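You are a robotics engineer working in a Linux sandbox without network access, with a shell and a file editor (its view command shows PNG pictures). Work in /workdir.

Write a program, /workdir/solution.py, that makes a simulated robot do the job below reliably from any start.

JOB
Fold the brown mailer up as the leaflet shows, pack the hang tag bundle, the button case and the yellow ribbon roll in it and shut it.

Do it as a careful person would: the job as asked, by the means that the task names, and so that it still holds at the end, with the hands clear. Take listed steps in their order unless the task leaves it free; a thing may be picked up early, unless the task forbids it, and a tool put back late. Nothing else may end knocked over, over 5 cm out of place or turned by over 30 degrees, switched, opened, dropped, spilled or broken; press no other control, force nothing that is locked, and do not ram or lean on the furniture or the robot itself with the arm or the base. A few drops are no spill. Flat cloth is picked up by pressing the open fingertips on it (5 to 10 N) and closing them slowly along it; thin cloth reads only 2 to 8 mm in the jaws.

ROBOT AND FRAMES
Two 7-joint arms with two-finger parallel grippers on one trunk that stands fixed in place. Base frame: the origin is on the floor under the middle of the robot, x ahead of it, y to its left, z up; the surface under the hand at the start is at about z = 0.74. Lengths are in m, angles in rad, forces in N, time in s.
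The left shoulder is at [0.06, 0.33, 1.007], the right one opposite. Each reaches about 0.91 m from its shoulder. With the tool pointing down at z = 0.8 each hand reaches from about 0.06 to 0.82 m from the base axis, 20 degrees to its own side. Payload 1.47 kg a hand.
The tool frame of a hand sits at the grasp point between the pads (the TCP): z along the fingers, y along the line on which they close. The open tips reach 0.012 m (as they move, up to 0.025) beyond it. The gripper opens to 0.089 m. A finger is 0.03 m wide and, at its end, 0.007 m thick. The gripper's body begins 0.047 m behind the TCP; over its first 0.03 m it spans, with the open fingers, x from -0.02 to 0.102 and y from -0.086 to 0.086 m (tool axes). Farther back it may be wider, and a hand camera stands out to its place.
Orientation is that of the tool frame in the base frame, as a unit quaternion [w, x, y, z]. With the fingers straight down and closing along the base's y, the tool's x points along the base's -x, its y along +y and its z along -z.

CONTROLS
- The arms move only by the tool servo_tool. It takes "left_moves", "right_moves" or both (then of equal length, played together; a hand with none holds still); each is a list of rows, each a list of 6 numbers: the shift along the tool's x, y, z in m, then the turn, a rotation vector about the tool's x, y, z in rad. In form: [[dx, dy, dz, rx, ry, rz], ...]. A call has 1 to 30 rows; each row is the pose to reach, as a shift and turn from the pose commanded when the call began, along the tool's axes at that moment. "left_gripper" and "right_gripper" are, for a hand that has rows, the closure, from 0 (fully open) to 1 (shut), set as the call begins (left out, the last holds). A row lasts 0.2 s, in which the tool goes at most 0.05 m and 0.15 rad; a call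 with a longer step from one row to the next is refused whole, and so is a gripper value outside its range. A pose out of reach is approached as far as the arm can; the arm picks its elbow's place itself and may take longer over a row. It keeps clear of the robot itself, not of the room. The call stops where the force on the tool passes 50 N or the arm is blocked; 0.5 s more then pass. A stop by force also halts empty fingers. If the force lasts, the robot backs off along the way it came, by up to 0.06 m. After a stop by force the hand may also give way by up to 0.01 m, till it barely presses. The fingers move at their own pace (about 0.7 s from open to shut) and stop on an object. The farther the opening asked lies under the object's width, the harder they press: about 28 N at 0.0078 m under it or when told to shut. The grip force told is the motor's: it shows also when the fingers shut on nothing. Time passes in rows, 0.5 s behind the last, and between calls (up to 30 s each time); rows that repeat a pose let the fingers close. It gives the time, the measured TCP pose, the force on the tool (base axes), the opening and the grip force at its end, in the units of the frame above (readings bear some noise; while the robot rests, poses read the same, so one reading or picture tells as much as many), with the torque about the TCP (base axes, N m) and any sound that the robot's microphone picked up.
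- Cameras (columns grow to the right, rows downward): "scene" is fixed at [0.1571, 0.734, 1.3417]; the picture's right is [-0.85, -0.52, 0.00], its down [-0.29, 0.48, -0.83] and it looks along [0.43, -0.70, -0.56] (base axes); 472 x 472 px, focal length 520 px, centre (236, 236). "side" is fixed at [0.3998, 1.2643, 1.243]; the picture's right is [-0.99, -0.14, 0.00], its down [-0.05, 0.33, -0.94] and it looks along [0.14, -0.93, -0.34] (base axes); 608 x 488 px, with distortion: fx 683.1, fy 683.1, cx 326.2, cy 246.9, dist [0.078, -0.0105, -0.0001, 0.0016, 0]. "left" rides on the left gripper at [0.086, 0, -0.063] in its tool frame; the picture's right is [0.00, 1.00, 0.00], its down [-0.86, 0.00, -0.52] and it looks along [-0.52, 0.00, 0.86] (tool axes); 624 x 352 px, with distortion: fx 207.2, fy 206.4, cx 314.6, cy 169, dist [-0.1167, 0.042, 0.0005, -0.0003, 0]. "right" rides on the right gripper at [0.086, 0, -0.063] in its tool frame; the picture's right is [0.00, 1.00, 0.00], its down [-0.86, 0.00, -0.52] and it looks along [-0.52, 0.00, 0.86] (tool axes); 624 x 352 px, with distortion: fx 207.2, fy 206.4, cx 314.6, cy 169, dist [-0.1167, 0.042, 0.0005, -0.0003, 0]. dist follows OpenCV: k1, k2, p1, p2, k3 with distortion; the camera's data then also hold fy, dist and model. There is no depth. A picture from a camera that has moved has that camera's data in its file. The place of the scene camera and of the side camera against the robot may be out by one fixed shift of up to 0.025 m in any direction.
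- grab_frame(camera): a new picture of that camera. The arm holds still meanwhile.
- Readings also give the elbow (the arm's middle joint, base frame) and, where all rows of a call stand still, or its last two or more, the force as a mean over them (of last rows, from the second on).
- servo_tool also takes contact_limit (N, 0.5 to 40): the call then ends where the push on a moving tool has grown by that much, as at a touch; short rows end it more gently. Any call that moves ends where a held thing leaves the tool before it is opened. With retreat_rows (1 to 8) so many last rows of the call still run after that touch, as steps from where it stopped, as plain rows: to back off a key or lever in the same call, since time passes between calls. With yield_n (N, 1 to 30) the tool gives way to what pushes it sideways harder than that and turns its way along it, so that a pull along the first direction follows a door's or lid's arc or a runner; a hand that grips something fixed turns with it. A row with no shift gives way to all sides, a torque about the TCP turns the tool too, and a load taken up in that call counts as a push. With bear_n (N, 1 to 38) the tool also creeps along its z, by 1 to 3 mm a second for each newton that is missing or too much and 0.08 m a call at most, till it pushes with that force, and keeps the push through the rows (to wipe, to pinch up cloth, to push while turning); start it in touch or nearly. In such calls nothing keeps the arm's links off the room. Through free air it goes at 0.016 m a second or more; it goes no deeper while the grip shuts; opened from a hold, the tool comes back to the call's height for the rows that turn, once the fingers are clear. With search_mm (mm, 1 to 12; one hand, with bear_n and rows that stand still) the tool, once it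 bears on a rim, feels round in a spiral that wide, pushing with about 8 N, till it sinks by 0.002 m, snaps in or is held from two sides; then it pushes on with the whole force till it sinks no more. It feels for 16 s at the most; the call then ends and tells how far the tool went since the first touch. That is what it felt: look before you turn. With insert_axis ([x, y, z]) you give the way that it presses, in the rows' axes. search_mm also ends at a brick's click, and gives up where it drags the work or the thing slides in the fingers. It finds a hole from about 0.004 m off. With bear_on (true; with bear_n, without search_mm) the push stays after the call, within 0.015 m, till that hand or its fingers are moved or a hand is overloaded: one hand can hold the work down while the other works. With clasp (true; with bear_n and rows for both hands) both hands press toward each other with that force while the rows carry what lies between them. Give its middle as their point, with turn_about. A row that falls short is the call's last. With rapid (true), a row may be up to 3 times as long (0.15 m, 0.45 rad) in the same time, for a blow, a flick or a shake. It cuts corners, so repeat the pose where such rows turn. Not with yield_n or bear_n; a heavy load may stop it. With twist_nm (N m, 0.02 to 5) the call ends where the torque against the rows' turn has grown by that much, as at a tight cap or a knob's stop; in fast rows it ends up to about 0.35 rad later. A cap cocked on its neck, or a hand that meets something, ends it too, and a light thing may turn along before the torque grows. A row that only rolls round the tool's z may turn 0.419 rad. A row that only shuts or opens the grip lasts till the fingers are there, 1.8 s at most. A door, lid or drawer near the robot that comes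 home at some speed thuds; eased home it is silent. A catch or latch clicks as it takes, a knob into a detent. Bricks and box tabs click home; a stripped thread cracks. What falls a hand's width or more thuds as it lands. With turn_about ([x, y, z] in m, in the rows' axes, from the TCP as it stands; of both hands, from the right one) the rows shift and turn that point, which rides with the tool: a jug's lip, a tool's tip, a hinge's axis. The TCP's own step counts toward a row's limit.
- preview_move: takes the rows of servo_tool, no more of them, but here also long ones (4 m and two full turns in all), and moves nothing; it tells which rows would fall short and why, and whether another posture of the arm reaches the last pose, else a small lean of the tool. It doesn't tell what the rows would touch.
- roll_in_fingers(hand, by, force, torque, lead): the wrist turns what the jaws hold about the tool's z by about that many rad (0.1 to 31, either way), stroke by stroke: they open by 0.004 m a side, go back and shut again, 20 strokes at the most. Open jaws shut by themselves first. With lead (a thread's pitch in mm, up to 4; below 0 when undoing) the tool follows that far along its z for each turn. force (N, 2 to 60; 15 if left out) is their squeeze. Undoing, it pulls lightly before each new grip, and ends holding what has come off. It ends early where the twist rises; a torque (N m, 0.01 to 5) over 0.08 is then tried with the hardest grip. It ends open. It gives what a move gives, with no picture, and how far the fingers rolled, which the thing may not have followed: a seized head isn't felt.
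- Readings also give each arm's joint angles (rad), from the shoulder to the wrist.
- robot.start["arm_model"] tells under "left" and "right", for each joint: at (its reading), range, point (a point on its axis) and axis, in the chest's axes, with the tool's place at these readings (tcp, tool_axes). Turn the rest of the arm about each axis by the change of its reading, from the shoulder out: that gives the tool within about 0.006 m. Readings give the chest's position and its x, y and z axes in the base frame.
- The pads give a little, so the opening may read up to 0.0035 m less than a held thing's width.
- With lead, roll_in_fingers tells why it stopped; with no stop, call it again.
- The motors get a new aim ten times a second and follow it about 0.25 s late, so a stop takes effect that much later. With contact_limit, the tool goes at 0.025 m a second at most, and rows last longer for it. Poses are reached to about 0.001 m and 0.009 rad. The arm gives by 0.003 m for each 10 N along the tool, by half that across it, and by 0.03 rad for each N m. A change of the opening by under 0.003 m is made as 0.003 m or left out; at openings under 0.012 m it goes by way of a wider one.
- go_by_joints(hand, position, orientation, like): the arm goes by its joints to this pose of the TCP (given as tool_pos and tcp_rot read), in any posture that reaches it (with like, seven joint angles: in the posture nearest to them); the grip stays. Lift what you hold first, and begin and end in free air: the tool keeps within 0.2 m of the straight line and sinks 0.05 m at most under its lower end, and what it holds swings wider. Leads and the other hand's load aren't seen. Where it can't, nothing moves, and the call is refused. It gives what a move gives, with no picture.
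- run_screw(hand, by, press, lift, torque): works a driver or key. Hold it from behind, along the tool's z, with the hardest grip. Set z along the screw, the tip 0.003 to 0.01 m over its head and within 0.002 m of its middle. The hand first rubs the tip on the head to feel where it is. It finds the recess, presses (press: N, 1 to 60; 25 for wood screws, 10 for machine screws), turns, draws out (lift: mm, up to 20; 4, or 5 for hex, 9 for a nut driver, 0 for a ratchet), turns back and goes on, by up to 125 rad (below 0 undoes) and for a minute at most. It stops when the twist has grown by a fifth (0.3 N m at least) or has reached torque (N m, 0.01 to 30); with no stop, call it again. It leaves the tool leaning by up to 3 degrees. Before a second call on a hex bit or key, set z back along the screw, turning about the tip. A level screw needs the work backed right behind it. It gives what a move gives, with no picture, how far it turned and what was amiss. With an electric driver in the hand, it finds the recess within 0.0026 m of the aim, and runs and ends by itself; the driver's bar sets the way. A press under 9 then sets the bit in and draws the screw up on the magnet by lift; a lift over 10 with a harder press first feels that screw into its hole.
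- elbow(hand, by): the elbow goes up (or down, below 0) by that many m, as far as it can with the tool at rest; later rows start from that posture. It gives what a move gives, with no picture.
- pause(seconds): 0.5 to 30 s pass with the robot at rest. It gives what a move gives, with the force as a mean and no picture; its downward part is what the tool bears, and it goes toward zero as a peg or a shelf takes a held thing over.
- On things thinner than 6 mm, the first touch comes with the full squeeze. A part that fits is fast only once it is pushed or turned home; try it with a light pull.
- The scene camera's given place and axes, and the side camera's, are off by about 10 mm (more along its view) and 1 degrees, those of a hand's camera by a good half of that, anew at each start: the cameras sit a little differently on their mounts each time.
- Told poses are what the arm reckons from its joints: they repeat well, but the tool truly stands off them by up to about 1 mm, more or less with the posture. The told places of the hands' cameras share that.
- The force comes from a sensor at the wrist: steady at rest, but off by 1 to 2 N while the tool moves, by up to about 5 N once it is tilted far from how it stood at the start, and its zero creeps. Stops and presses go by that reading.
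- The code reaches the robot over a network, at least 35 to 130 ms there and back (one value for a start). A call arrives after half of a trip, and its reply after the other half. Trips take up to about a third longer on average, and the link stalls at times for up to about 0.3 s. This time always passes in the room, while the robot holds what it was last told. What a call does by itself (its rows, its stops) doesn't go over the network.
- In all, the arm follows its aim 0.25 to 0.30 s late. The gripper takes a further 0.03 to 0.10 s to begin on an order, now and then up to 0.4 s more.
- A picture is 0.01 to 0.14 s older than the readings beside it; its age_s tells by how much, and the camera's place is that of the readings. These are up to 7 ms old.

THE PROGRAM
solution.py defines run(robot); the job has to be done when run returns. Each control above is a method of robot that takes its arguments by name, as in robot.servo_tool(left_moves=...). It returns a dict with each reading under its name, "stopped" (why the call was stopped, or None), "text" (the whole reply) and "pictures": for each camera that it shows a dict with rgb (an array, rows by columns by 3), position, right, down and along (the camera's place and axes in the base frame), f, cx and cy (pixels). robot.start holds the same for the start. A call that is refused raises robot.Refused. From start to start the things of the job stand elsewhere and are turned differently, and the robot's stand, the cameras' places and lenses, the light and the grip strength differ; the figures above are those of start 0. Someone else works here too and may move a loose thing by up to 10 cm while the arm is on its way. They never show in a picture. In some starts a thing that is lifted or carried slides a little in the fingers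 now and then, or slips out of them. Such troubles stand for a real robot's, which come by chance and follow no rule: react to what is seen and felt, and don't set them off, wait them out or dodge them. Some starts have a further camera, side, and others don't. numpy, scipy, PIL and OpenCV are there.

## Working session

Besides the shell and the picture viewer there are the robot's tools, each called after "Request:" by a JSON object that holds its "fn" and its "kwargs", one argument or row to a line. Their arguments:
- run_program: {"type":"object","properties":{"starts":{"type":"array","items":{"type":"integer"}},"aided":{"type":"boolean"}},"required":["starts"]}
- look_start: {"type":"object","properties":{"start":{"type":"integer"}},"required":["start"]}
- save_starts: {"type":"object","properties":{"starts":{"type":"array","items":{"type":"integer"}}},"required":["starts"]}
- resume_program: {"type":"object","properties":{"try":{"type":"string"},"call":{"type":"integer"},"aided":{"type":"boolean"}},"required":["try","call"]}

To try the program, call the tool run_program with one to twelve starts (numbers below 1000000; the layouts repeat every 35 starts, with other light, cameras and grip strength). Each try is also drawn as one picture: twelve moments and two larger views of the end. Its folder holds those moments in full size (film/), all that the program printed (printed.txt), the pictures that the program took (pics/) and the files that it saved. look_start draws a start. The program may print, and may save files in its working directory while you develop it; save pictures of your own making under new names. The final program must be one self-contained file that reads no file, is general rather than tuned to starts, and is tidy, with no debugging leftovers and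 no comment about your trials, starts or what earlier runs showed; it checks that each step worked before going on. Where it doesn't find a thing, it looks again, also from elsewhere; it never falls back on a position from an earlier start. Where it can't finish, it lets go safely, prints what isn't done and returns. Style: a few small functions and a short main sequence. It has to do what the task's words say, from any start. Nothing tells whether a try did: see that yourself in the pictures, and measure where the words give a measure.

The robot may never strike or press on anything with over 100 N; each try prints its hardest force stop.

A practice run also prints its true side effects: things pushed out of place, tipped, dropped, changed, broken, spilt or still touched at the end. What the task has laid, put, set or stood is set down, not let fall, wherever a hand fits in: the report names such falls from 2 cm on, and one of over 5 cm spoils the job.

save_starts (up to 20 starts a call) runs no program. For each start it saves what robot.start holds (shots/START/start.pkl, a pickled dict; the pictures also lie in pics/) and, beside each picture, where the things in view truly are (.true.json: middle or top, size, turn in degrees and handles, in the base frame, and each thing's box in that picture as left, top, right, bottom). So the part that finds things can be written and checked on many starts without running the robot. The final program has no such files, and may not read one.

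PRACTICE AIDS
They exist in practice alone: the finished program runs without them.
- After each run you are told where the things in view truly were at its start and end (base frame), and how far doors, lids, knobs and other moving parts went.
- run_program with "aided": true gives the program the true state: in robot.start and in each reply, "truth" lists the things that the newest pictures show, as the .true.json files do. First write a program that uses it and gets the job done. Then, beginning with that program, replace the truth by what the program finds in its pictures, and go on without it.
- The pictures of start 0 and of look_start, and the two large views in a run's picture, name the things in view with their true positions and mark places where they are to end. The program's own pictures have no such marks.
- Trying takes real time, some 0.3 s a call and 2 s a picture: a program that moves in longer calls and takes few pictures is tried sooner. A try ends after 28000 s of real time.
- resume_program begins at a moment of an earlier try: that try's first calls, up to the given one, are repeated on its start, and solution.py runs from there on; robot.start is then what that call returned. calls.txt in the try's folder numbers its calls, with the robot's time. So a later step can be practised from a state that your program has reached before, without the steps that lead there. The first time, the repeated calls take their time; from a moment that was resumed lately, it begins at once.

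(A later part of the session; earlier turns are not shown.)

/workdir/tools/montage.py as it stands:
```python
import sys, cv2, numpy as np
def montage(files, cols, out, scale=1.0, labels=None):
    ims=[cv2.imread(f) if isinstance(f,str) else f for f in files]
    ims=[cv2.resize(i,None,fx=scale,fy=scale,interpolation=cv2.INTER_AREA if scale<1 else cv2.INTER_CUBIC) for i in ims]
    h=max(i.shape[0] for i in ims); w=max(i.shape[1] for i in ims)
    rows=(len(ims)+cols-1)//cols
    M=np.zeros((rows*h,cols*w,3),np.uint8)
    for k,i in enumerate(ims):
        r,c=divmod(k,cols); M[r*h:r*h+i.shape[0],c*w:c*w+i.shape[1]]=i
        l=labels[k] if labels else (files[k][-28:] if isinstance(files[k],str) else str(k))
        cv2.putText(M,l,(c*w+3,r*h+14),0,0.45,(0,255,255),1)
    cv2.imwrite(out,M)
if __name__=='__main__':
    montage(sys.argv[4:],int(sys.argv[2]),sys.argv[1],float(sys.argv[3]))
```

```bash
cd /workdir && cat src/devlib.py && cat exp/common.py && cat exp/s3.py
```

```text
import numpy as np
from scipy.spatial.transform import Rotation as Rot
np.set_printoptions(suppress=True,precision=1,linewidth=200)
HAND={1:'right',-1:'left'}
DOWN=np.diag([-1.,1,-1])
def unit(v):
    v=np.asarray(v,float); return v/np.linalg.norm(v)
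def q2R(q): return Rot.from_quat([q[1],q[2],q[3],q[0]]).as_matrix()
def Rv(v): return Rot.from_rotvec(v).as_matrix()
def Rz(a): return Rv([0,0,np.radians(a)])
def Rx(a): return Rv([np.radians(a),0,0])
def Ry(a): return Rv([0,np.radians(a),0])
def axes(z,x):
    z=unit(z); x=unit(np.asarray(x,float)-z*np.dot(x,z)); return np.stack([x,np.cross(z,x),z],1)
def cs(a): return np.cos(np.radians(a)),np.sin(np.radians(a))
def ext(w): return 55*np.sqrt(1-((w/2-9)/55)**2)-29.8
TIP=ext(0)
def closure(w):
    return float(np.clip(np.interp(w,[0,45,89],[1,0.5,0]),0,1))
def split(s,R):
    ax=np.cross([0,0,-1],R[:,2]); n=np.linalg.norm(ax); sw=ax/max(n,1e-9)*np.arctan2(n,-R[2,2])
    T=Rv(-sw)@R@DOWN; lo=-5.4 if s>0 else -0.7
    return np.array([sw[0],sw[1],(np.arctan2(T[1,0],T[0,0])-lo)%(2*np.pi)+lo])
def roomy(s,p,R):
    d=p-247*R[:,2]-(60,-330*s,1007); room=240**2-d[1]**2-d[2]**2
    return (p+(max(0,np.sqrt(room)-d[0]),0,0) if room>0 else p),R
def join(a): return Rv([a[0],a[1],0])@Rv([0,0,a[2]])@DOWN
SH={'front wall':'F','back wall':'B','left front ear':'eLF','right front ear':'eRF','left back ear':'eLB','right back ear':'eRB','left outer wall':'Lo','left wall top':'Lt','left inner wall':'Li','right outer wall':'Ro','right wall top':'Rt','right inner wall':'Ri','lid':'lid','tuck flap':'tuck','left lid wing':'wL','right lid wing':'wR'}
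REC=[]
class Bot:
    n=0
    def __init__(b,robot):
        b.r=robot; b.last=robot.start; b.T={}
        b.cmd={s:b.meas(s) for s in HAND}; b.note(robot.start); b.sync()
    def note(b,r):
        t=r.get('truth',[]); t=t['things'] if isinstance(t,dict) else t
        b.fresh={x['name']:x for x in t}; b.T.update(b.fresh)
    def meas(b,s): return np.array(b.last[HAND[s]+'_tool_pos'])*1e3,q2R(b.last[HAND[s]+'_tcp_rot'])
    def sync(b):
        m=b.T.get('brown mailer')
        if not m: return
        yaw=m['yaw']; P=[b.fresh.get(f'brown mailer {k} outer wall') for k in('left','right')]
        if all(P): d=np.array(P[1]['pivot'])-P[0]['pivot']; yaw=np.degrees(np.arctan2(d[1],d[0]))
        b.o=np.array(m['centre'][:2]+[0.74])*1e3; b.M=Rz(yaw); print('  frame',b.o[:2],round(yaw,1))
    def pose(b,p,z,x,tool=(0,0,TIP)):
        R=b.M@axes(z,x); return b.o+b.M@np.array(p,float)-R@np.array(tool,float),R
    def at(b,s,tool=(0,0,TIP)):
        p,R=b.meas(s); return b.M.T@(p+R@np.array(tool)-b.o)
    def shifted(b,s,d): return b.cmd[s][0]+b.M@np.array(d,float),b.cmd[s][1]
    def force(b,s): return b.M.T@b.last[HAND[s]+'_wrist_force']
    def width(b,s): return b.last[HAND[s]+'_gripper_width']*1e3
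    def log(b,tag=''):
        T=b.fresh; a=' '.join(f"{SH[n[13:]]}{t['now']:.0f}" for n,t in sorted(T.items()) if 'now' in t and abs(t['now'])>1.5)
        m=T.get('brown mailer')
        ms=f"m{np.round(b.M.T@(np.array(m['centre'])*1e3-b.o)).astype(int)}y{m['yaw']:.0f}t{m['tilt']}" if m else ''
        ex=[l for l in b.last['text'].split('\n') if any(w in l for w in('reach','sound','stop','click','clear','short','thud'))]
        print(f"#{b.n} {tag}|",' '.join(f"{HAND[s][0]}{np.round(b.at(s)).astype(int)}F{b.force(s)}w{b.width(s):.0f}" for s in(-1,1)),ms,a,*[e[:60] if e.startswith("stopped") else e[:260] for e in ex])
    def joints(b): print('  J',*[np.round(b.last[HAND[s]+'_joint angles'],2).tolist() for s in(-1,1)],'elbow z',[round(b.last[HAND[s]+'_elbow'][2],2) for s in(-1,1)])
    def call(b,name,**k):
        r=getattr(b.r,name)(**k); b.n+=1; b.note(r)
        REC.append((name,k,{x:v for x,v in r.items() if x not in('pictures','arm_model')}))
        if name!='grab_frame': b.last={**b.last,**r}
        return r
    def snap(b,*cams):
        for c in cams: b.call('grab_frame',camera=c)
    def go(b,paths,v=36,w=0.13,grip={},tag=None,wait=0,**kw):
        P={s:(p if isinstance(p,list) else [p]) for s,p in paths.items()}
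        for s in grip: P.setdefault(s,[b.cmd[s]])
        n=max(map(len,P.values())); rows={s:[] for s in P}; cur=dict(b.cmd)
        for i in range(n):
            new={s:P[s][min(i,len(P[s])-1)] for s in P}
            A={s:(split(s,cur[s][1]),split(s,new[s][1])) for s in P}
            k=int(max(max(np.linalg.norm(new[s][0]-cur[s][0])/v,(np.linalg.norm((A[s][1]-A[s][0])[:2])+abs((A[s][1]-A[s][0])[2]))/w) for s in P))+1
            for s in P: rows[s]+=[(cur[s][0]+(new[s][0]-cur[s][0])*j/k,join(A[s][0]+(A[s][1]-A[s][0])*j/k)) for j in range(1,k+1)]
            cur.update(new)
        for s in P: rows[s]=[roomy(s,*r) for r in rows[s][:-1]]+[rows[s][-1]]*(wait+1)
        for s in P: rows[s]=[b.cmd[s]]+rows[s]
        i=1
        while i<len(rows[s]):
            if any(np.linalg.norm(rows[t][i][0]-rows[t][i-1][0])>49.5 for t in P):
                for t in P: (p,R),(q,Q)=rows[t][i-1:i+1]; rows[t].insert(i,((p+q)/2,R@Rv(Rot.from_matrix(R.T@Q).as_rotvec()/2)))
            else: i+=1
        for s in P: rows[s]=rows[s][1:]
        N=len(rows[s]); i=0
        while i<N:
            j=min(N,i+30)
            while any(np.linalg.norm(Rot.from_matrix(b.cmd[s][1].T@r[1]).as_rotvec())>2.5 for s in P for r in rows[s][i:j]): j-=1
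            a=dict(kw)
            for s in P:
                p,R=b.cmd[s]
                a[HAND[s]+'_moves']=[[*map(float,R.T@(q-p)/1e3),*map(float,Rot.from_matrix(R.T@Q).as_rotvec())] for q,Q in rows[s][i:j]]
            for s,g in grip.items(): a[HAND[s]+'_gripper']=closure(g)
            r=b.call('servo_tool',**a)
            if r['stopped'] and 'left the tool' in r['stopped']:
                for s in P: b.cmd[s]=b.meas(s)
                k=min(range(i,j),key=lambda k:sum(np.linalg.norm(rows[s][k][0]-b.cmd[s][0]) for s in P))
                return b.go({s:rows[s][k:] for s in P},v=49,w=0.145,tag=tag,**kw)
            i=j
            bad=r['stopped'] or 'out of reach' in r['text']
            for s in P: b.cmd[s]=b.meas(s) if bad or 'bear_n' in kw else rows[s][j-1]
            if bad: break
        if tag is not None or (bad and 'contact_limit' not in kw) or 'sound' in r['text']: b.log(tag or '')
        if bad and 'contact_limit' not in kw: b.joints(); raise SystemExit_(tag)
        return not bad
class SystemExit_(Exception): pass
D=(0,0,-1)
def run(robot):
    b=Bot(robot)
    try: main(b)
    except SystemExit_ as e: print('ABORT',e); b.snap('side','scene')
    finally:
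        import pickle; pickle.dump([('start',{},{x:v for x,v in robot.start.items() if x!='pictures'})]+REC,open('rec.pkl','wb'))
def ang(b,name): return b.T['brown mailer '+name]['now']
def lean(a,az): c,s=cs(a); ca,sa=cs(az); return np.array([-s*ca,-s*sa,-c])
def hd(az): return (*cs(az),0)
def fing(b,p,ln,az,cam,tool=(0,0,TIP)): return b.pose(p,lean(ln,az),hd(cam),tool)
def front_pose(b,X,th,ln,push=0):
    c,s=cs(th); u=np.array([0,-c,s]); v=np.array([0,s,c]); cl,sl=cs(ln); Z=np.array([0,sl,-cl]); f=np.array([0,cl,sl])
    H=np.array([X,-59+push,1.5])
    if th<90-ln: p=H+63*u-1.5*v+14*Z-6.3*f
    else: p=H+49*u-(1.5+5*abs(f@v))*v
    return b.pose(p,Z,(-1,0,0))
def hook(b,th,rho,X,ln,az,gap=0,edge=-77):
    c,s=cs(th); u=np.array([0,c,s]); v=np.array([0,-s,c]); Z=lean(ln,az); R=axes(Z,hd(az-90))
    d=np.clip((X-edge)/max(Z[0],0.1),0,35)
    pts=np.array([(x,y*(5+k/12),-k) for x in(-15,15) for y in(-1,1) for k in(0,d)])@R.T
    return b.pose(np.array([X,59,1.5])+rho*u-(1.5+gap+(pts@v).max())*v,Z,R[:,0])
def wall_grip(b,s,X,th,r=28,up=0,w=0):
    c,si=cs(th); u=np.array([0,-c,si])
    return b.pose(np.array([X,-59,1.5+up])+r*u,-u,(s,0,0))
def yaw(b): return np.degrees(np.arctan2(b.M[1,0],b.M[0,0]))
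def cage(b,goal,gyaw,k=1):
    y0=yaw(b); dy=(gyaw-y0+180)%360-180; G=np.array([*goal,740.])
    def P(s,t,z,out=0):
        M=Rz(y0+dy*t); return b.o+(G-b.o)*t+M@(s*(151+out),s*k*(77+out),z+TIP),M@axes(D,(0,-1,0))
    b.go({s:P(s,0,12,8) for s in HAND},grip={-1:0,1:0})
    b.go({s:P(s,0,0,8) for s in HAND},v=4,tag='down')
    b.go({s:P(s,0,0) for s in HAND},v=3,tag='in')
    b.go({s:[P(s,t,0) for t in np.linspace(0,1,6)[1:]] for s in HAND},v=10,tag='drag')
    b.go({s:[P(s,1,1,4),P(s,1,30,4)] for s in HAND}); b.snap('left'); b.sync()
def stage0(b):
    b.go({s:(b.cmd[s][0]-(0,0,150),DOWN) for s in HAND},grip={-1:0,1:0})
    cage(b,(287+97,50),-65)
    b.go({s:b.shifted(s,(0,0,70)) for s in HAND})
def hold_pose(b,s,z): return b.pose((s*190,0,z),lean(15,90-90*s),(s,0,0),(15,0,ext(70)))
def hold(b,s):
    b.go({s:hold_pose(b,s,12)},v=25,grip={s:70}); b.go({s:hold_pose(b,s,-6.5)},v=4,tag='hold')
def press_back(b,X,z): return fing(b,(X,18,z),24,90,180)
def stage1(b):
    X=-30
    b.go({-1:press_back(b,X,40),1:front_pose(b,X,60,25,-70)},grip={-1:0,1:0}); b.joints()
    b.go({-1:press_back(b,X,10)})
    b.go({-1:press_back(b,X,-2.5)},v=4,tag='hold')
    b.go({1:[front_pose(b,X,20,25,-14),front_pose(b,X,0,25,-12)]},v=20)
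    b.go({1:front_pose(b,X,0,25,1)},v=4,tag='edge')
    b.go({1:[front_pose(b,X,t,25,1) for t in(5,10,15)]},v=4,tag='15')
    b.go({1:[front_pose(b,X,t,l,2) for t,l in((20,28),(25,32),(30,36),(35,40),(40,45),(50,45),(60,45),(70,45),(80,45),(90,45),(100,45))]},v=6,wait=10,tag='100'); b.joints()
    b.go({1:[front_pose(b,X,t,45) for t in range(90,59,-10)]+[front_pose(b,X,60,45,-25)]},v=12,tag='back')
    b.go({1:b.shifted(1,(20,0,50)),-1:b.shifted(-1,(0,0,60))},tag='clear'); b.sync()
def stage2(b):
    F=ang(b,'front wall')
    def press(th,r=34): c,s=cs(th); return fing(b,(30,-59-r*c+6.5*s,2+r*s),0,0,0)
    b.go({1:fing(b,(30,-70,90),0,0,0),-1:hook(b,30,200,-190,55,190)}); b.joints()
    b.go({1:press(F+10),-1:hook(b,26,195,-165,55,190)},v=20)
    b.go({1:[press(t) for t in np.linspace(F,0,5)]},v=6,tag='see-saw')
    b.go({-1:hook(b,26,195,-48,55,190)},v=20,tag='in'); b.joints()
    b.go({1:[press(20),press(40),fing(b,(30,-70,90),0,0,0)]},v=8,tag='let')
    b.go({1:fing(b,(20,-5,60),18,-45,0)},v=20)
    b.go({1:fing(b,(20,-5,10),18,-45,0)},v=10)
    b.go({1:fing(b,(20,-5,-1.5),18,-45,0)},v=4,tag='hold')
    b.go({-1:[lid_pose(b,t) for t in range(32,97,8)]},v=18,wait=10,tag='96')
    b.go({-1:[lid_pose(b,t) for t in range(88,23,-8)]},v=25,tag='24')
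    b.go({-1:b.shifted(-1,(-120,0,0)),1:b.shifted(1,(0,0,80))},tag='clear'); b.sync()
def lid_pose(b,t,X=-48): return hook(b,t,198,X,np.interp(t,(26,80,120,150),(55,50,35,25)),np.interp(t,(26,80,120,150),(190,175,135,120)))
def stage3(b):
    X=-30
    b.go({-1:b.shifted(-1,(0,0,100)),1:front_pose(b,X,60,45,-50)})
    b.go({-1:press_back(b,X,100)}); b.go({-1:press_back(b,X,10)})
    b.go({-1:press_back(b,X,-2.5),1:front_pose(b,X,30,45,-10)},v=5,tag='hold')
    b.go({1:[front_pose(b,X,t,45,2) for t in range(30,141,10)]+[front_pose(b,X,149,45,2)]},v=6,wait=40,tag='149'); b.joints()
    b.go({1:[front_pose(b,X,t,45) for t in range(140,69,-10)]+[front_pose(b,X,70,45,-25)]},v=12,tag='back')
    b.go({1:b.shifted(1,(20,0,70)),-1:b.shifted(-1,(0,0,100))},tag='clear'); b.sync()
def stage4(b):
    p,R=lid_pose(b,28,-165)
    b.go({-1:(p+(0,0,90),R),1:hold_pose(b,1,110)},grip={1:70}); b.go({-1:(p,R)}); hold(b,1)
    b.go({-1:lid_pose(b,28)},v=20,tag='in')
    b.go({-1:[lid_pose(b,t) for t in range(32,153,8)]},v=18,wait=40,tag='152'); b.joints()
    b.go({-1:[lid_pose(b,t) for t in range(144,71,-8)]},v=25,tag='72'); b.snap('side')
    b.go({-1:b.shifted(-1,(-110,0,0)),1:b.shifted(1,(0,0,40))},tag='clear'); b.sync()
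def shift_box(b,goal,gyaw,s=1):
    b.go({s:wall_grip(b,s,0,90,90)},grip={s:40}); b.go({s:wall_grip(b,s,0,90,30)},v=15)
    b.go({},grip={s:0},wait=4,tag='grip')
    b.o=np.array([*goal,740.]); b.M=Rz(gyaw)
    b.go({s:wall_grip(b,s,0,90,30,1)},v=15,w=0.08,tag='moved')
    b.go({},grip={s:40},wait=3); b.go({s:wall_grip(b,s,0,90,90)}); b.sync()
def ear_pose(b,s,k,phi,gap=0,r=38,z=6,back=0):
    c,si=cs(phi); e=np.array([s*c,-k*si,0]); n=np.array([s*si,k*c,0])
    az=np.interp(phi,(0,45,90,150),(15,0,-20,-50) if k>0 else (-30,-25,-20,-15)); Z=lean(np.interp(phi,(0,90,150),(45,42,36)),az)*(s,1,1); x=np.array(hd(az+90))*(s,1,1)
    R=axes(Z,x); pts=np.array([(i*15,j*5,0) for i in(-1,1) for j in(-1,1)])@R.T
    wt=np.exp(-(pts@n)/2); c=wt@pts/wt.sum()
    p=np.array([s*90,k*60,0])+(r-c@e)*e+(1.5+gap-(pts@n).min())*n; p[2]=z-pts[:,2].min()
    return b.pose(p-back*R[:,2],Z,x)
def ear(b,s,k,top,dwell=30):
    b.go({s:ear_pose(b,s,k,-15,12,back=75)},grip={s:0}); b.go({s:ear_pose(b,s,k,-15,12)},v=20)
    b.go({s:[ear_pose(b,s,k,t) for t in np.linspace(-5,90,8)]},v=10,tag='90')
    b.go({s:[ear_pose(b,s,k,t) for t in np.linspace(100,top,6)]},v=8,wait=dwell,tag=str(top)); b.joints()
    b.go({s:[ear_pose(b,s,k,t) for t in np.linspace(top,75,6)]},v=12)
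    b.go({s:ear_pose(b,s,k,75,back=90)},tag='out')
def home(b,*sides):
    H={s:(np.array([420,-280.*s,980]),Rz(180)@DOWN) for s in sides}
    b.go(H)
    for s in sides:
        p,R=H[s]; b.call('go_by_joints',hand=HAND[s],position=list(p/1e3),orientation=list(np.roll(Rot.from_matrix(R).as_quat(),1)),like=[0.14,-0.37,0,2.37,0,1.14,0.14])
def stage5(b):
    b.go({1:b.shifted(1,(20,0,80))}); home(b,1,-1)
    shift_box(b,(490,0),-90); home(b,1)
    for s in(1,-1):
        b.go({-s:hold_pose(b,-s,100),s:ear_pose(b,s,1,-15,12,back=120)},grip={-s:70,s:0}); hold(b,-s)
        for k in(1,-1): ear(b,s,k,150 if k>0 else 144)
        b.go({-s:b.shifted(-s,(0,0,100)),s:b.shifted(s,(s*60,0,30))},tag='done'); b.sync(); home(b,1,-1)
def front_grip(b,s,up=0,roll=0,back=0):
    R=Ry(s*roll); Z=lean(25,90-90*s)
    return b.pose(R@(np.array([s*45,-59,32])-back*Z)+(0,0,up),R@Z,(s,0,0))
def roll_pose(b,s,A,L,w,y=-28,g=35):
    c,si=cs(L)
    return b.pose((s*(A[0]-c*w/2),y,A[1]+si*w/2),Ry(s*L)@lean(g,-90),(0,1,0),(-15,0,ext(w)))
def roll_side(b,s,first):
    def arc(beta,r=112): c,si=cs(beta); return roll_pose(b,s,(93.3+r*c+3.4,1.5+r*si-5),55,0)
    b.go({-s:front_grip(b,-s,back=70),s:roll_pose(b,s,(260,70),55,0)},grip={-s:40,s:0})
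    b.go({-s:front_grip(b,-s),s:roll_pose(b,s,(250,22),55,0)},v=15); b.go({},grip={-s:0},wait=4,tag='grip')
    b.go({-s:front_grip(b,-s,35,8)},v=8,tag='lift'); b.joints()
    b.go({s:roll_pose(b,s,(203,22),55,0)},v=10,tag='under')
    b.go({-s:front_grip(b,-s),s:arc(23)},v=8,tag='down')
    b.go({s:[arc(t) for t in range(30,91,10)]},v=12,tag='90')
    b.go({s:arc(88,100)},v=12)
    b.go({s:roll_pose(b,s,(131,54),55,48)},grip={s:48},v=20,wait=2,tag='open')
    b.go({s:roll_pose(b,s,(100,52),55,48)},v=6,tag='in')
    b.go({s:[roll_pose(b,s,(x,z),L,48) for x,L,z in((98.5,40,51),(97.5,27,50))]},v=6,w=0.07,tag='27')
    if first: upright(b,s)
    roll_end(b,s)
def upright(b,s):
    b.go({},grip={-s:30},wait=3,tag='let'); b.go({-s:front_grip(b,-s,back=70)})
    b.go({-s:[lid_pose(b,110,-200),lid_pose(b,68,-200),lid_pose(b,68)]},grip={-s:0},tag='behind')
    b.go({-s:[lid_pose(b,t) for t in(80,90,98)]},v=10,tag='upright')
def roll_end(b,s):
    b.go({s:[roll_pose(b,s,(96.5,z),L,48) for L,z in((14,49),(0,47))]},v=6,w=0.07,tag='0')
    b.go({s:roll_pose(b,s,(96,25),0,48,-20)},v=5,tag='25')
    b.go({-s:[lid_pose(b,75),lid_pose(b,75,-200)]},tag='away')
    b.go({s:roll_pose(b,s,(95.5,22),0,30,-12)},grip={s:30},v=10,tag='30')
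    b.go({s:roll_pose(b,s,(95.5,20),0,18,-10)},grip={s:18},v=10,tag='18')
    b.go({s:roll_pose(b,s,(95,16),0,13,-8)},grip={s:13},v=10,tag='13'); b.snap('side')
    for z in(12,9,6): b.go({s:roll_pose(b,s,(95,z),0,13,-8)},v=3,tag='z%d'%z)
    b.go({s:roll_pose(b,s,(95,6),0,9.7,-8)},grip={s:0},v=10,wait=5,tag='pinch')
    b.go({},grip={s:24},wait=4,tag='open'); b.snap('side',HAND[s])
def main(b):
    b.go({1:roll_pose(b,1,(97.5,50),27,48)},v=6,w=0.07,tag='27')
    upright(b,1); roll_end(b,1)
```

```bash
cd /workdir && ls; ls runs | tail -5; cat tools/mk.sh tools/last.sh tools/kin.py tools/scan.py tools/geo.py; ls runs/033_start33 runs/033_start33/pics | head -60
```

```text
exp
pics
runs
shots
solution.py
src
start0
tools
view
029_start33
030_start33
031_start33
032_start33
033_start33
#!/bin/bash
cat /workdir/src/devlib.py "$@" > /workdir/solution.py
#!/bin/bash
# montage of the pictures of the last run: cols scale [filter]
cd /workdir; d=runs/$(ls runs | tail -1); python3 tools/montage.py view/a.png $1 $2 $(ls $d/pics/*.png | grep -v /000_ | grep -E "${3:-.}")
import numpy as np,pickle
from scipy.spatial.transform import Rotation as Rot
def rodr(a,t):
    K=np.array([[0,-a[2],a[1]],[a[2],0,-a[0]],[-a[1],a[0],0]]); return np.eye(3)+np.sin(t)*K+(1-np.cos(t))*K@K
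def rlog(R):
    v=np.array([R[2,1]-R[1,2],R[0,2]-R[2,0],R[1,0]-R[0,1]])/2; s=np.linalg.norm(v); a=np.arctan2(s,(np.trace(R)-1)/2)
    return v*a/s if s>1e-6 else (v if a<1 else Rot.from_matrix(R).as_rotvec())
class Arm:
    def __init__(a,m):
        a.q0=np.array(m['at']); a.P=np.array(m['point'])+(0,0,1.007); a.A=np.array(m['axis']); a.A/=np.linalg.norm(a.A,axis=1)[:,None]
        a.p=np.array(m['tcp'])+(0,0,1.007); a.R=Rot.from_matrix(np.array(m['tool_axes']).T).as_matrix(); a.lim=np.array(m['range'])
    def fk(a,q):
        R=np.eye(3); t=np.zeros(3); P=[];A=[]
        for i in range(7):
            P.append(R@a.P[i]+t); A.append(R@a.A[i]); Q=rodr(a.A[i],q[i]-a.q0[i]); t=t+R@(a.P[i]-Q@a.P[i]); R=R@Q
        p=R@a.p+t; P=np.array(P); A=np.array(A)
        return p,R@a.R,np.vstack([np.cross(A,p-P).T,A.T]),P
    def ik(a,q,p,R,null=None,W=np.ones(7),it=12,lam=1e-4):
        q=q.copy()
        for i in range(it):
            x,Q,J,_=a.fk(q); e=np.r_[p-x,rlog(R@Q.T)]
            if np.abs(e).max()<2e-5 and i>0: break
            Ji=W[:,None]*J.T@np.linalg.inv(J*W@J.T+lam*np.eye(6)*(0.1)); d=Ji@e
            if null is not None and i==0: d+=(np.eye(7)-Ji@J)@null(q)
            q=np.clip(q+d*min(1,0.3/np.abs(d).max()),a.lim[:,0],a.lim[:,1])
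        return q,np.abs(e).max()
def swivel(a,q,s):
    P=a.fk(q)[3]; S=P[0]; u=P[5]-S; u/=np.linalg.norm(u); up=np.array([0,0,1.])-u*u[2]; up/=np.linalg.norm(up)
    e=P[3]-S; return np.degrees(np.arctan2(s*e@np.cross(u,up),e@up))
def at_swivel(a,q,p,R,s,sw):
    q,_=a.ik(q,p,R,it=60)
    for i in range(60):
        d=sw-swivel(a,q,s)
        if abs(d)<1: break
        nv=np.linalg.svd(a.fk(q)[2])[2][-1]; g=(swivel(a,q+0.01*nv,s)-swivel(a,q,s))/0.01
        q,_=a.ik(q+nv*np.clip(d/g,-0.2,0.2),p,R)
    return q
import sys; sys.path.insert(0,'/workdir/tools')
from kin import *
st=pickle.load(open('/workdir/shots/33/start.pkl','rb'))
ARM={1:Arm(st['arm_model']['right']),-1:Arm(st['arm_model']['left'])}
def dense(poses):
    out=[poses[0]]
    for (p,R),(q,Q) in zip(poses,poses[1:]):
        v=rlog(R.T@Q); n=int(max(np.linalg.norm(q-p)/40,np.linalg.norm(v)/0.15))+1
        out+=[(p+(q-p)*j/n,R@Rot.from_rotvec(v*j/n).as_matrix()) for j in range(1,n+1)]
    return out
def scan(name,s,poses,sws=(0,20,40,60,80)):
    a=ARM[s]; lim=a.lim.copy(); a.lim=lim.copy(); a.lim[[0,2,4,6]]=(-9,9); P=dense(poses); print(name)
    for sw in sws:
        q=at_swivel(a,np.array([1.6,-0.8,-1.2,2.2,-0.6,1.0,0.]),P[0][0]/1e3,P[0][1],s,sw); q[6]=(q[6]+np.pi)%(2*np.pi)-np.pi; Q=[];S=[];E=0
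        for p,R in P: q,e=a.ik(q,p/1e3,R); Q.append(q); S.append(swivel(a,q,s)); E=max(E,e)
        Q=np.array(Q); print(f'  sw{sw}: {min(S):.0f}..{max(S):.0f}',' '.join(f'j{i+1}[{Q[:,i].min():.1f},{Q[:,i].max():.1f}]' for i in range(7)),'ERR' if E>2e-3 else '',f'step{np.abs(np.diff(Q,axis=0)).max():.2f}')
    a.lim=lim
def load():
    g={}; exec(open('/workdir/solution.py').read(),g); b=g['Bot'].__new__(g['Bot']); return g,b
import json,numpy as np,cv2
def cam(path):
    c=json.load(open(path+'.json')); c={k:(np.array(v) if isinstance(v,list) else v) for k,v in c.items()}
    c['rgb']=cv2.imread(path+'.png')[:,:,::-1]; return c
def K(c): return np.array([[c['f'],0,c['cx']],[0,c.get('fy',c['f']),c['cy']],[0,0,1.]])
def ray(c,uv):
    uv=np.array(uv,float).reshape(-1,1,2)
    n=cv2.undistortPointsIter(uv,K(c),np.array(c.get('dist',np.zeros(5)),float),None,None,(3,50,1e-9)).reshape(-1,2)
    return n[:,:1]*c['right']+n[:,1:]*c['down']+c['along']
def onplane(c,uv,z):
    d=ray(c,uv); return c['position']+d*((z-c['position'][2])/d[:,2:])
def project(c,P):
    P=np.asarray(P,float)-c['position']
    z=P@c['along']; x=P@c['right']/z; y=P@c['down']/z
    k=c.get('dist',np.zeros(5)); r=x*x+y*y; g=1+k[0]*r+k[1]*r*r+k[4]*r**3
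    xd=x*g+2*k[2]*x*y+k[3]*(r+2*x*x); yd=y*g+k[2]*(r+2*y*y)+2*k[3]*x*y
    return np.stack([c['f']*xd+c['cx'],c.get('fy',c['f'])*yd+c['cy']],-1)
def tri(cs,uvs):
    A=np.zeros((3,3));b=np.zeros(3)
    for c,uv in zip(cs,uvs):
        d=ray(c,uv)[0]; d/=np.linalg.norm(d); M=np.eye(3)-np.outer(d,d); A+=M; b+=M@c['position']
    return np.linalg.solve(A,b)
runs/033_start33:
calls.txt
film
film.png
pics
printed.txt
rec.pkl
solution.py

runs/033_start33/pics:
170_side.json
170_side.png
177_side.json
177_side.png
178_right.json
178_right.png
```

```bash
cd /workdir && cat runs/033_start33/printed.txt; tail -25 runs/033_start33/calls.txt | cut -c1-200; tools/last.sh 2 1.3
```

```text
  frame [504.   1.] -90.3
#1 27| l[-44 -59  32]F[-2.7 -1.   4.4]w3 r[ 78 -14  67]F[1.3 2.1 2.6]w48 m[ 1 -1  2]y-91t0 F90 eLB91 eLF101 eRB104 eRF104 Ri19 Ro91 Rt64
#2 let| l[-44 -60  32]F[-0.6  0.2  0. ]w30 r[ 77 -15  67]F[1.5 1.4 2.3]w48 m[ 1 -1  1]y-91t0 F90 eLB91 eLF101 eRB104 eRF104 Ri19 Ro91 Rt64
#5 behind| l[-49 157 175]F[-0.6  0.1  0. ]w0 r[ 78 -16  67]F[ 0.6 -0.3  2.1]w48 m[ 1 -2  1]y-91t0 B74 F85 lid8 eRB103 eRF102 Ri20 Ro90 Rt65
#6 upright| l[-49  48 199]F[-0.5 -0.1 -0.2]w0 r[ 79 -16  66]F[ 0.8 -0.7  1. ]w48 m[ 1 -2  1]y-91t0 B90 F85 lid10 eRB91 eRF102 Ri19 Ro89 Rt68
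#7 0| l[-49  48 199]F[-0.   0.4  0. ]w0 r[ 72 -16  55]F[ 1.6 -0.8  2.1]w47 m[ 0 -3  1]y-91t0 B90 F85 lid9 eRB91 eRF100 Ri38 Ro90 Rt79
#8 25| l[-49  48 199]F[-0.3  0.2  0. ]w0 r[71 -8 31]F[ 0.5 -0.8  0.5]w48 m[ 0 -2  1]y-90t0 B91 F85 lid9 eRB91 eRF93 Ri42 Ro90 Rt94
#9 away| l[-199  127  187]F[ 0.  -0.2 -0.5]w0 r[72 -8 31]F[ 1.5 -1.4 -0.1]w48 m[ 0 -2  1]y-90t0 B85 F86 eLF101 lid9 eRB90 eRF93 Ri41 Ro90 Rt95
#10 30| l[-201  127  187]F[-0.3 -0.4 -0.2]w0 r[80 -1 30]F[ 1.3 -0.9 -0.1]w29 m[-2  4  1]y-89t0 B86 F86 eLF101 lid8 eRB90 eRF91 Ri59 Ro90 Rt96
#11 18| l[-201  127  187]F[-0.4 -0.5 -0.2]w0 r[85  2 30]F[ 0.4 -1.8  3.6]w22 m[0 7 1]y-90t0 B85 F85 eLF101 lid8 eRB89 eRF89 Ri73 Ro89 Rt91
#12 13| l[-201  127  187]F[-0.3 -0.4 -0.2]w0 r[86  3 30]F[-0.1 -4.9 12.3]w20 m[0 8 1]y-89t0 B84 F85 eLF101 lid8 eRB89 eRF89 Ri82 Ro89 Rt84
#14 z12| l[-201  126  188]F[-0.4 -0.5 -0.1]w0 r[86  3 30]F[ 1.6 -6.3 21. ]w20 m[0 8 1]y-89t0 B84 F85 eLF101 lid8 eRB89 eRF89 Ri84 Ro89 Rt83
#15 z9| l[-201  126  188]F[-0.4 -0.6 -0.2]w0 r[86  3 30]F[ 2.5 -7.9 27.3]w20 m[0 8 1]y-89t0 B84 F85 eLF101 lid8 eRB89 eRF89 Ri84 Ro89 Rt83
#16 z6| l[-201  126  188]F[-0.5 -0.4 -0.2]w0 r[86  3 30]F[  3.2 -10.1  34.5]w19 m[0 8 1]y-89t0 B84 F85 eLF101 lid8 eRB89 eRF89 Ri85 Ro89 Rt82
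#17 pinch| l[-201  126  188]F[-0.3 -0.4 -0.2]w0 r[86  3 30]F[  2.2 -11.1  34.5]w19 m[0 8 1]y-89t0 B83 F85 eLF101 lid8 eRB89 eRF89 Ri88 Ro89 Rt80
#18 open| l[-201  127  187]F[-0.4 -0.3 -0.2]w0 r[87  3 30]F[ 1.2 -0.9 -1.2]w23 m[-3  9  1]y-90t0 B83 F85 eLF101 lid8 eRB90 eRF90 Ri107 Ro90 Rt72
116 290.9 s servo_tool
117 291.9 s servo_tool
118 293.3 s servo_tool
119 295.1 s servo_tool
120 297.5 s servo_tool
121 299.1 s servo_tool
122 301.4 s servo_tool
123 303.2 s servo_tool
124 310.6 s servo_tool
125 312.0 s servo_tool
126 315.0 s servo_tool
127 317.4 s servo_tool
128 319.1 s servo_tool
129 321.7 s servo_tool
130 323.2 s servo_tool
131 324.1 s servo_tool
132 325.5 s servo_tool
133 325.6 s grab_frame
134 326.9 s servo_tool
135 327.9 s servo_tool
136 328.9 s servo_tool
137 330.7 s servo_tool
138 333.4 s servo_tool
139 333.5 s grab_frame
140 333.6 s grab_frame
```

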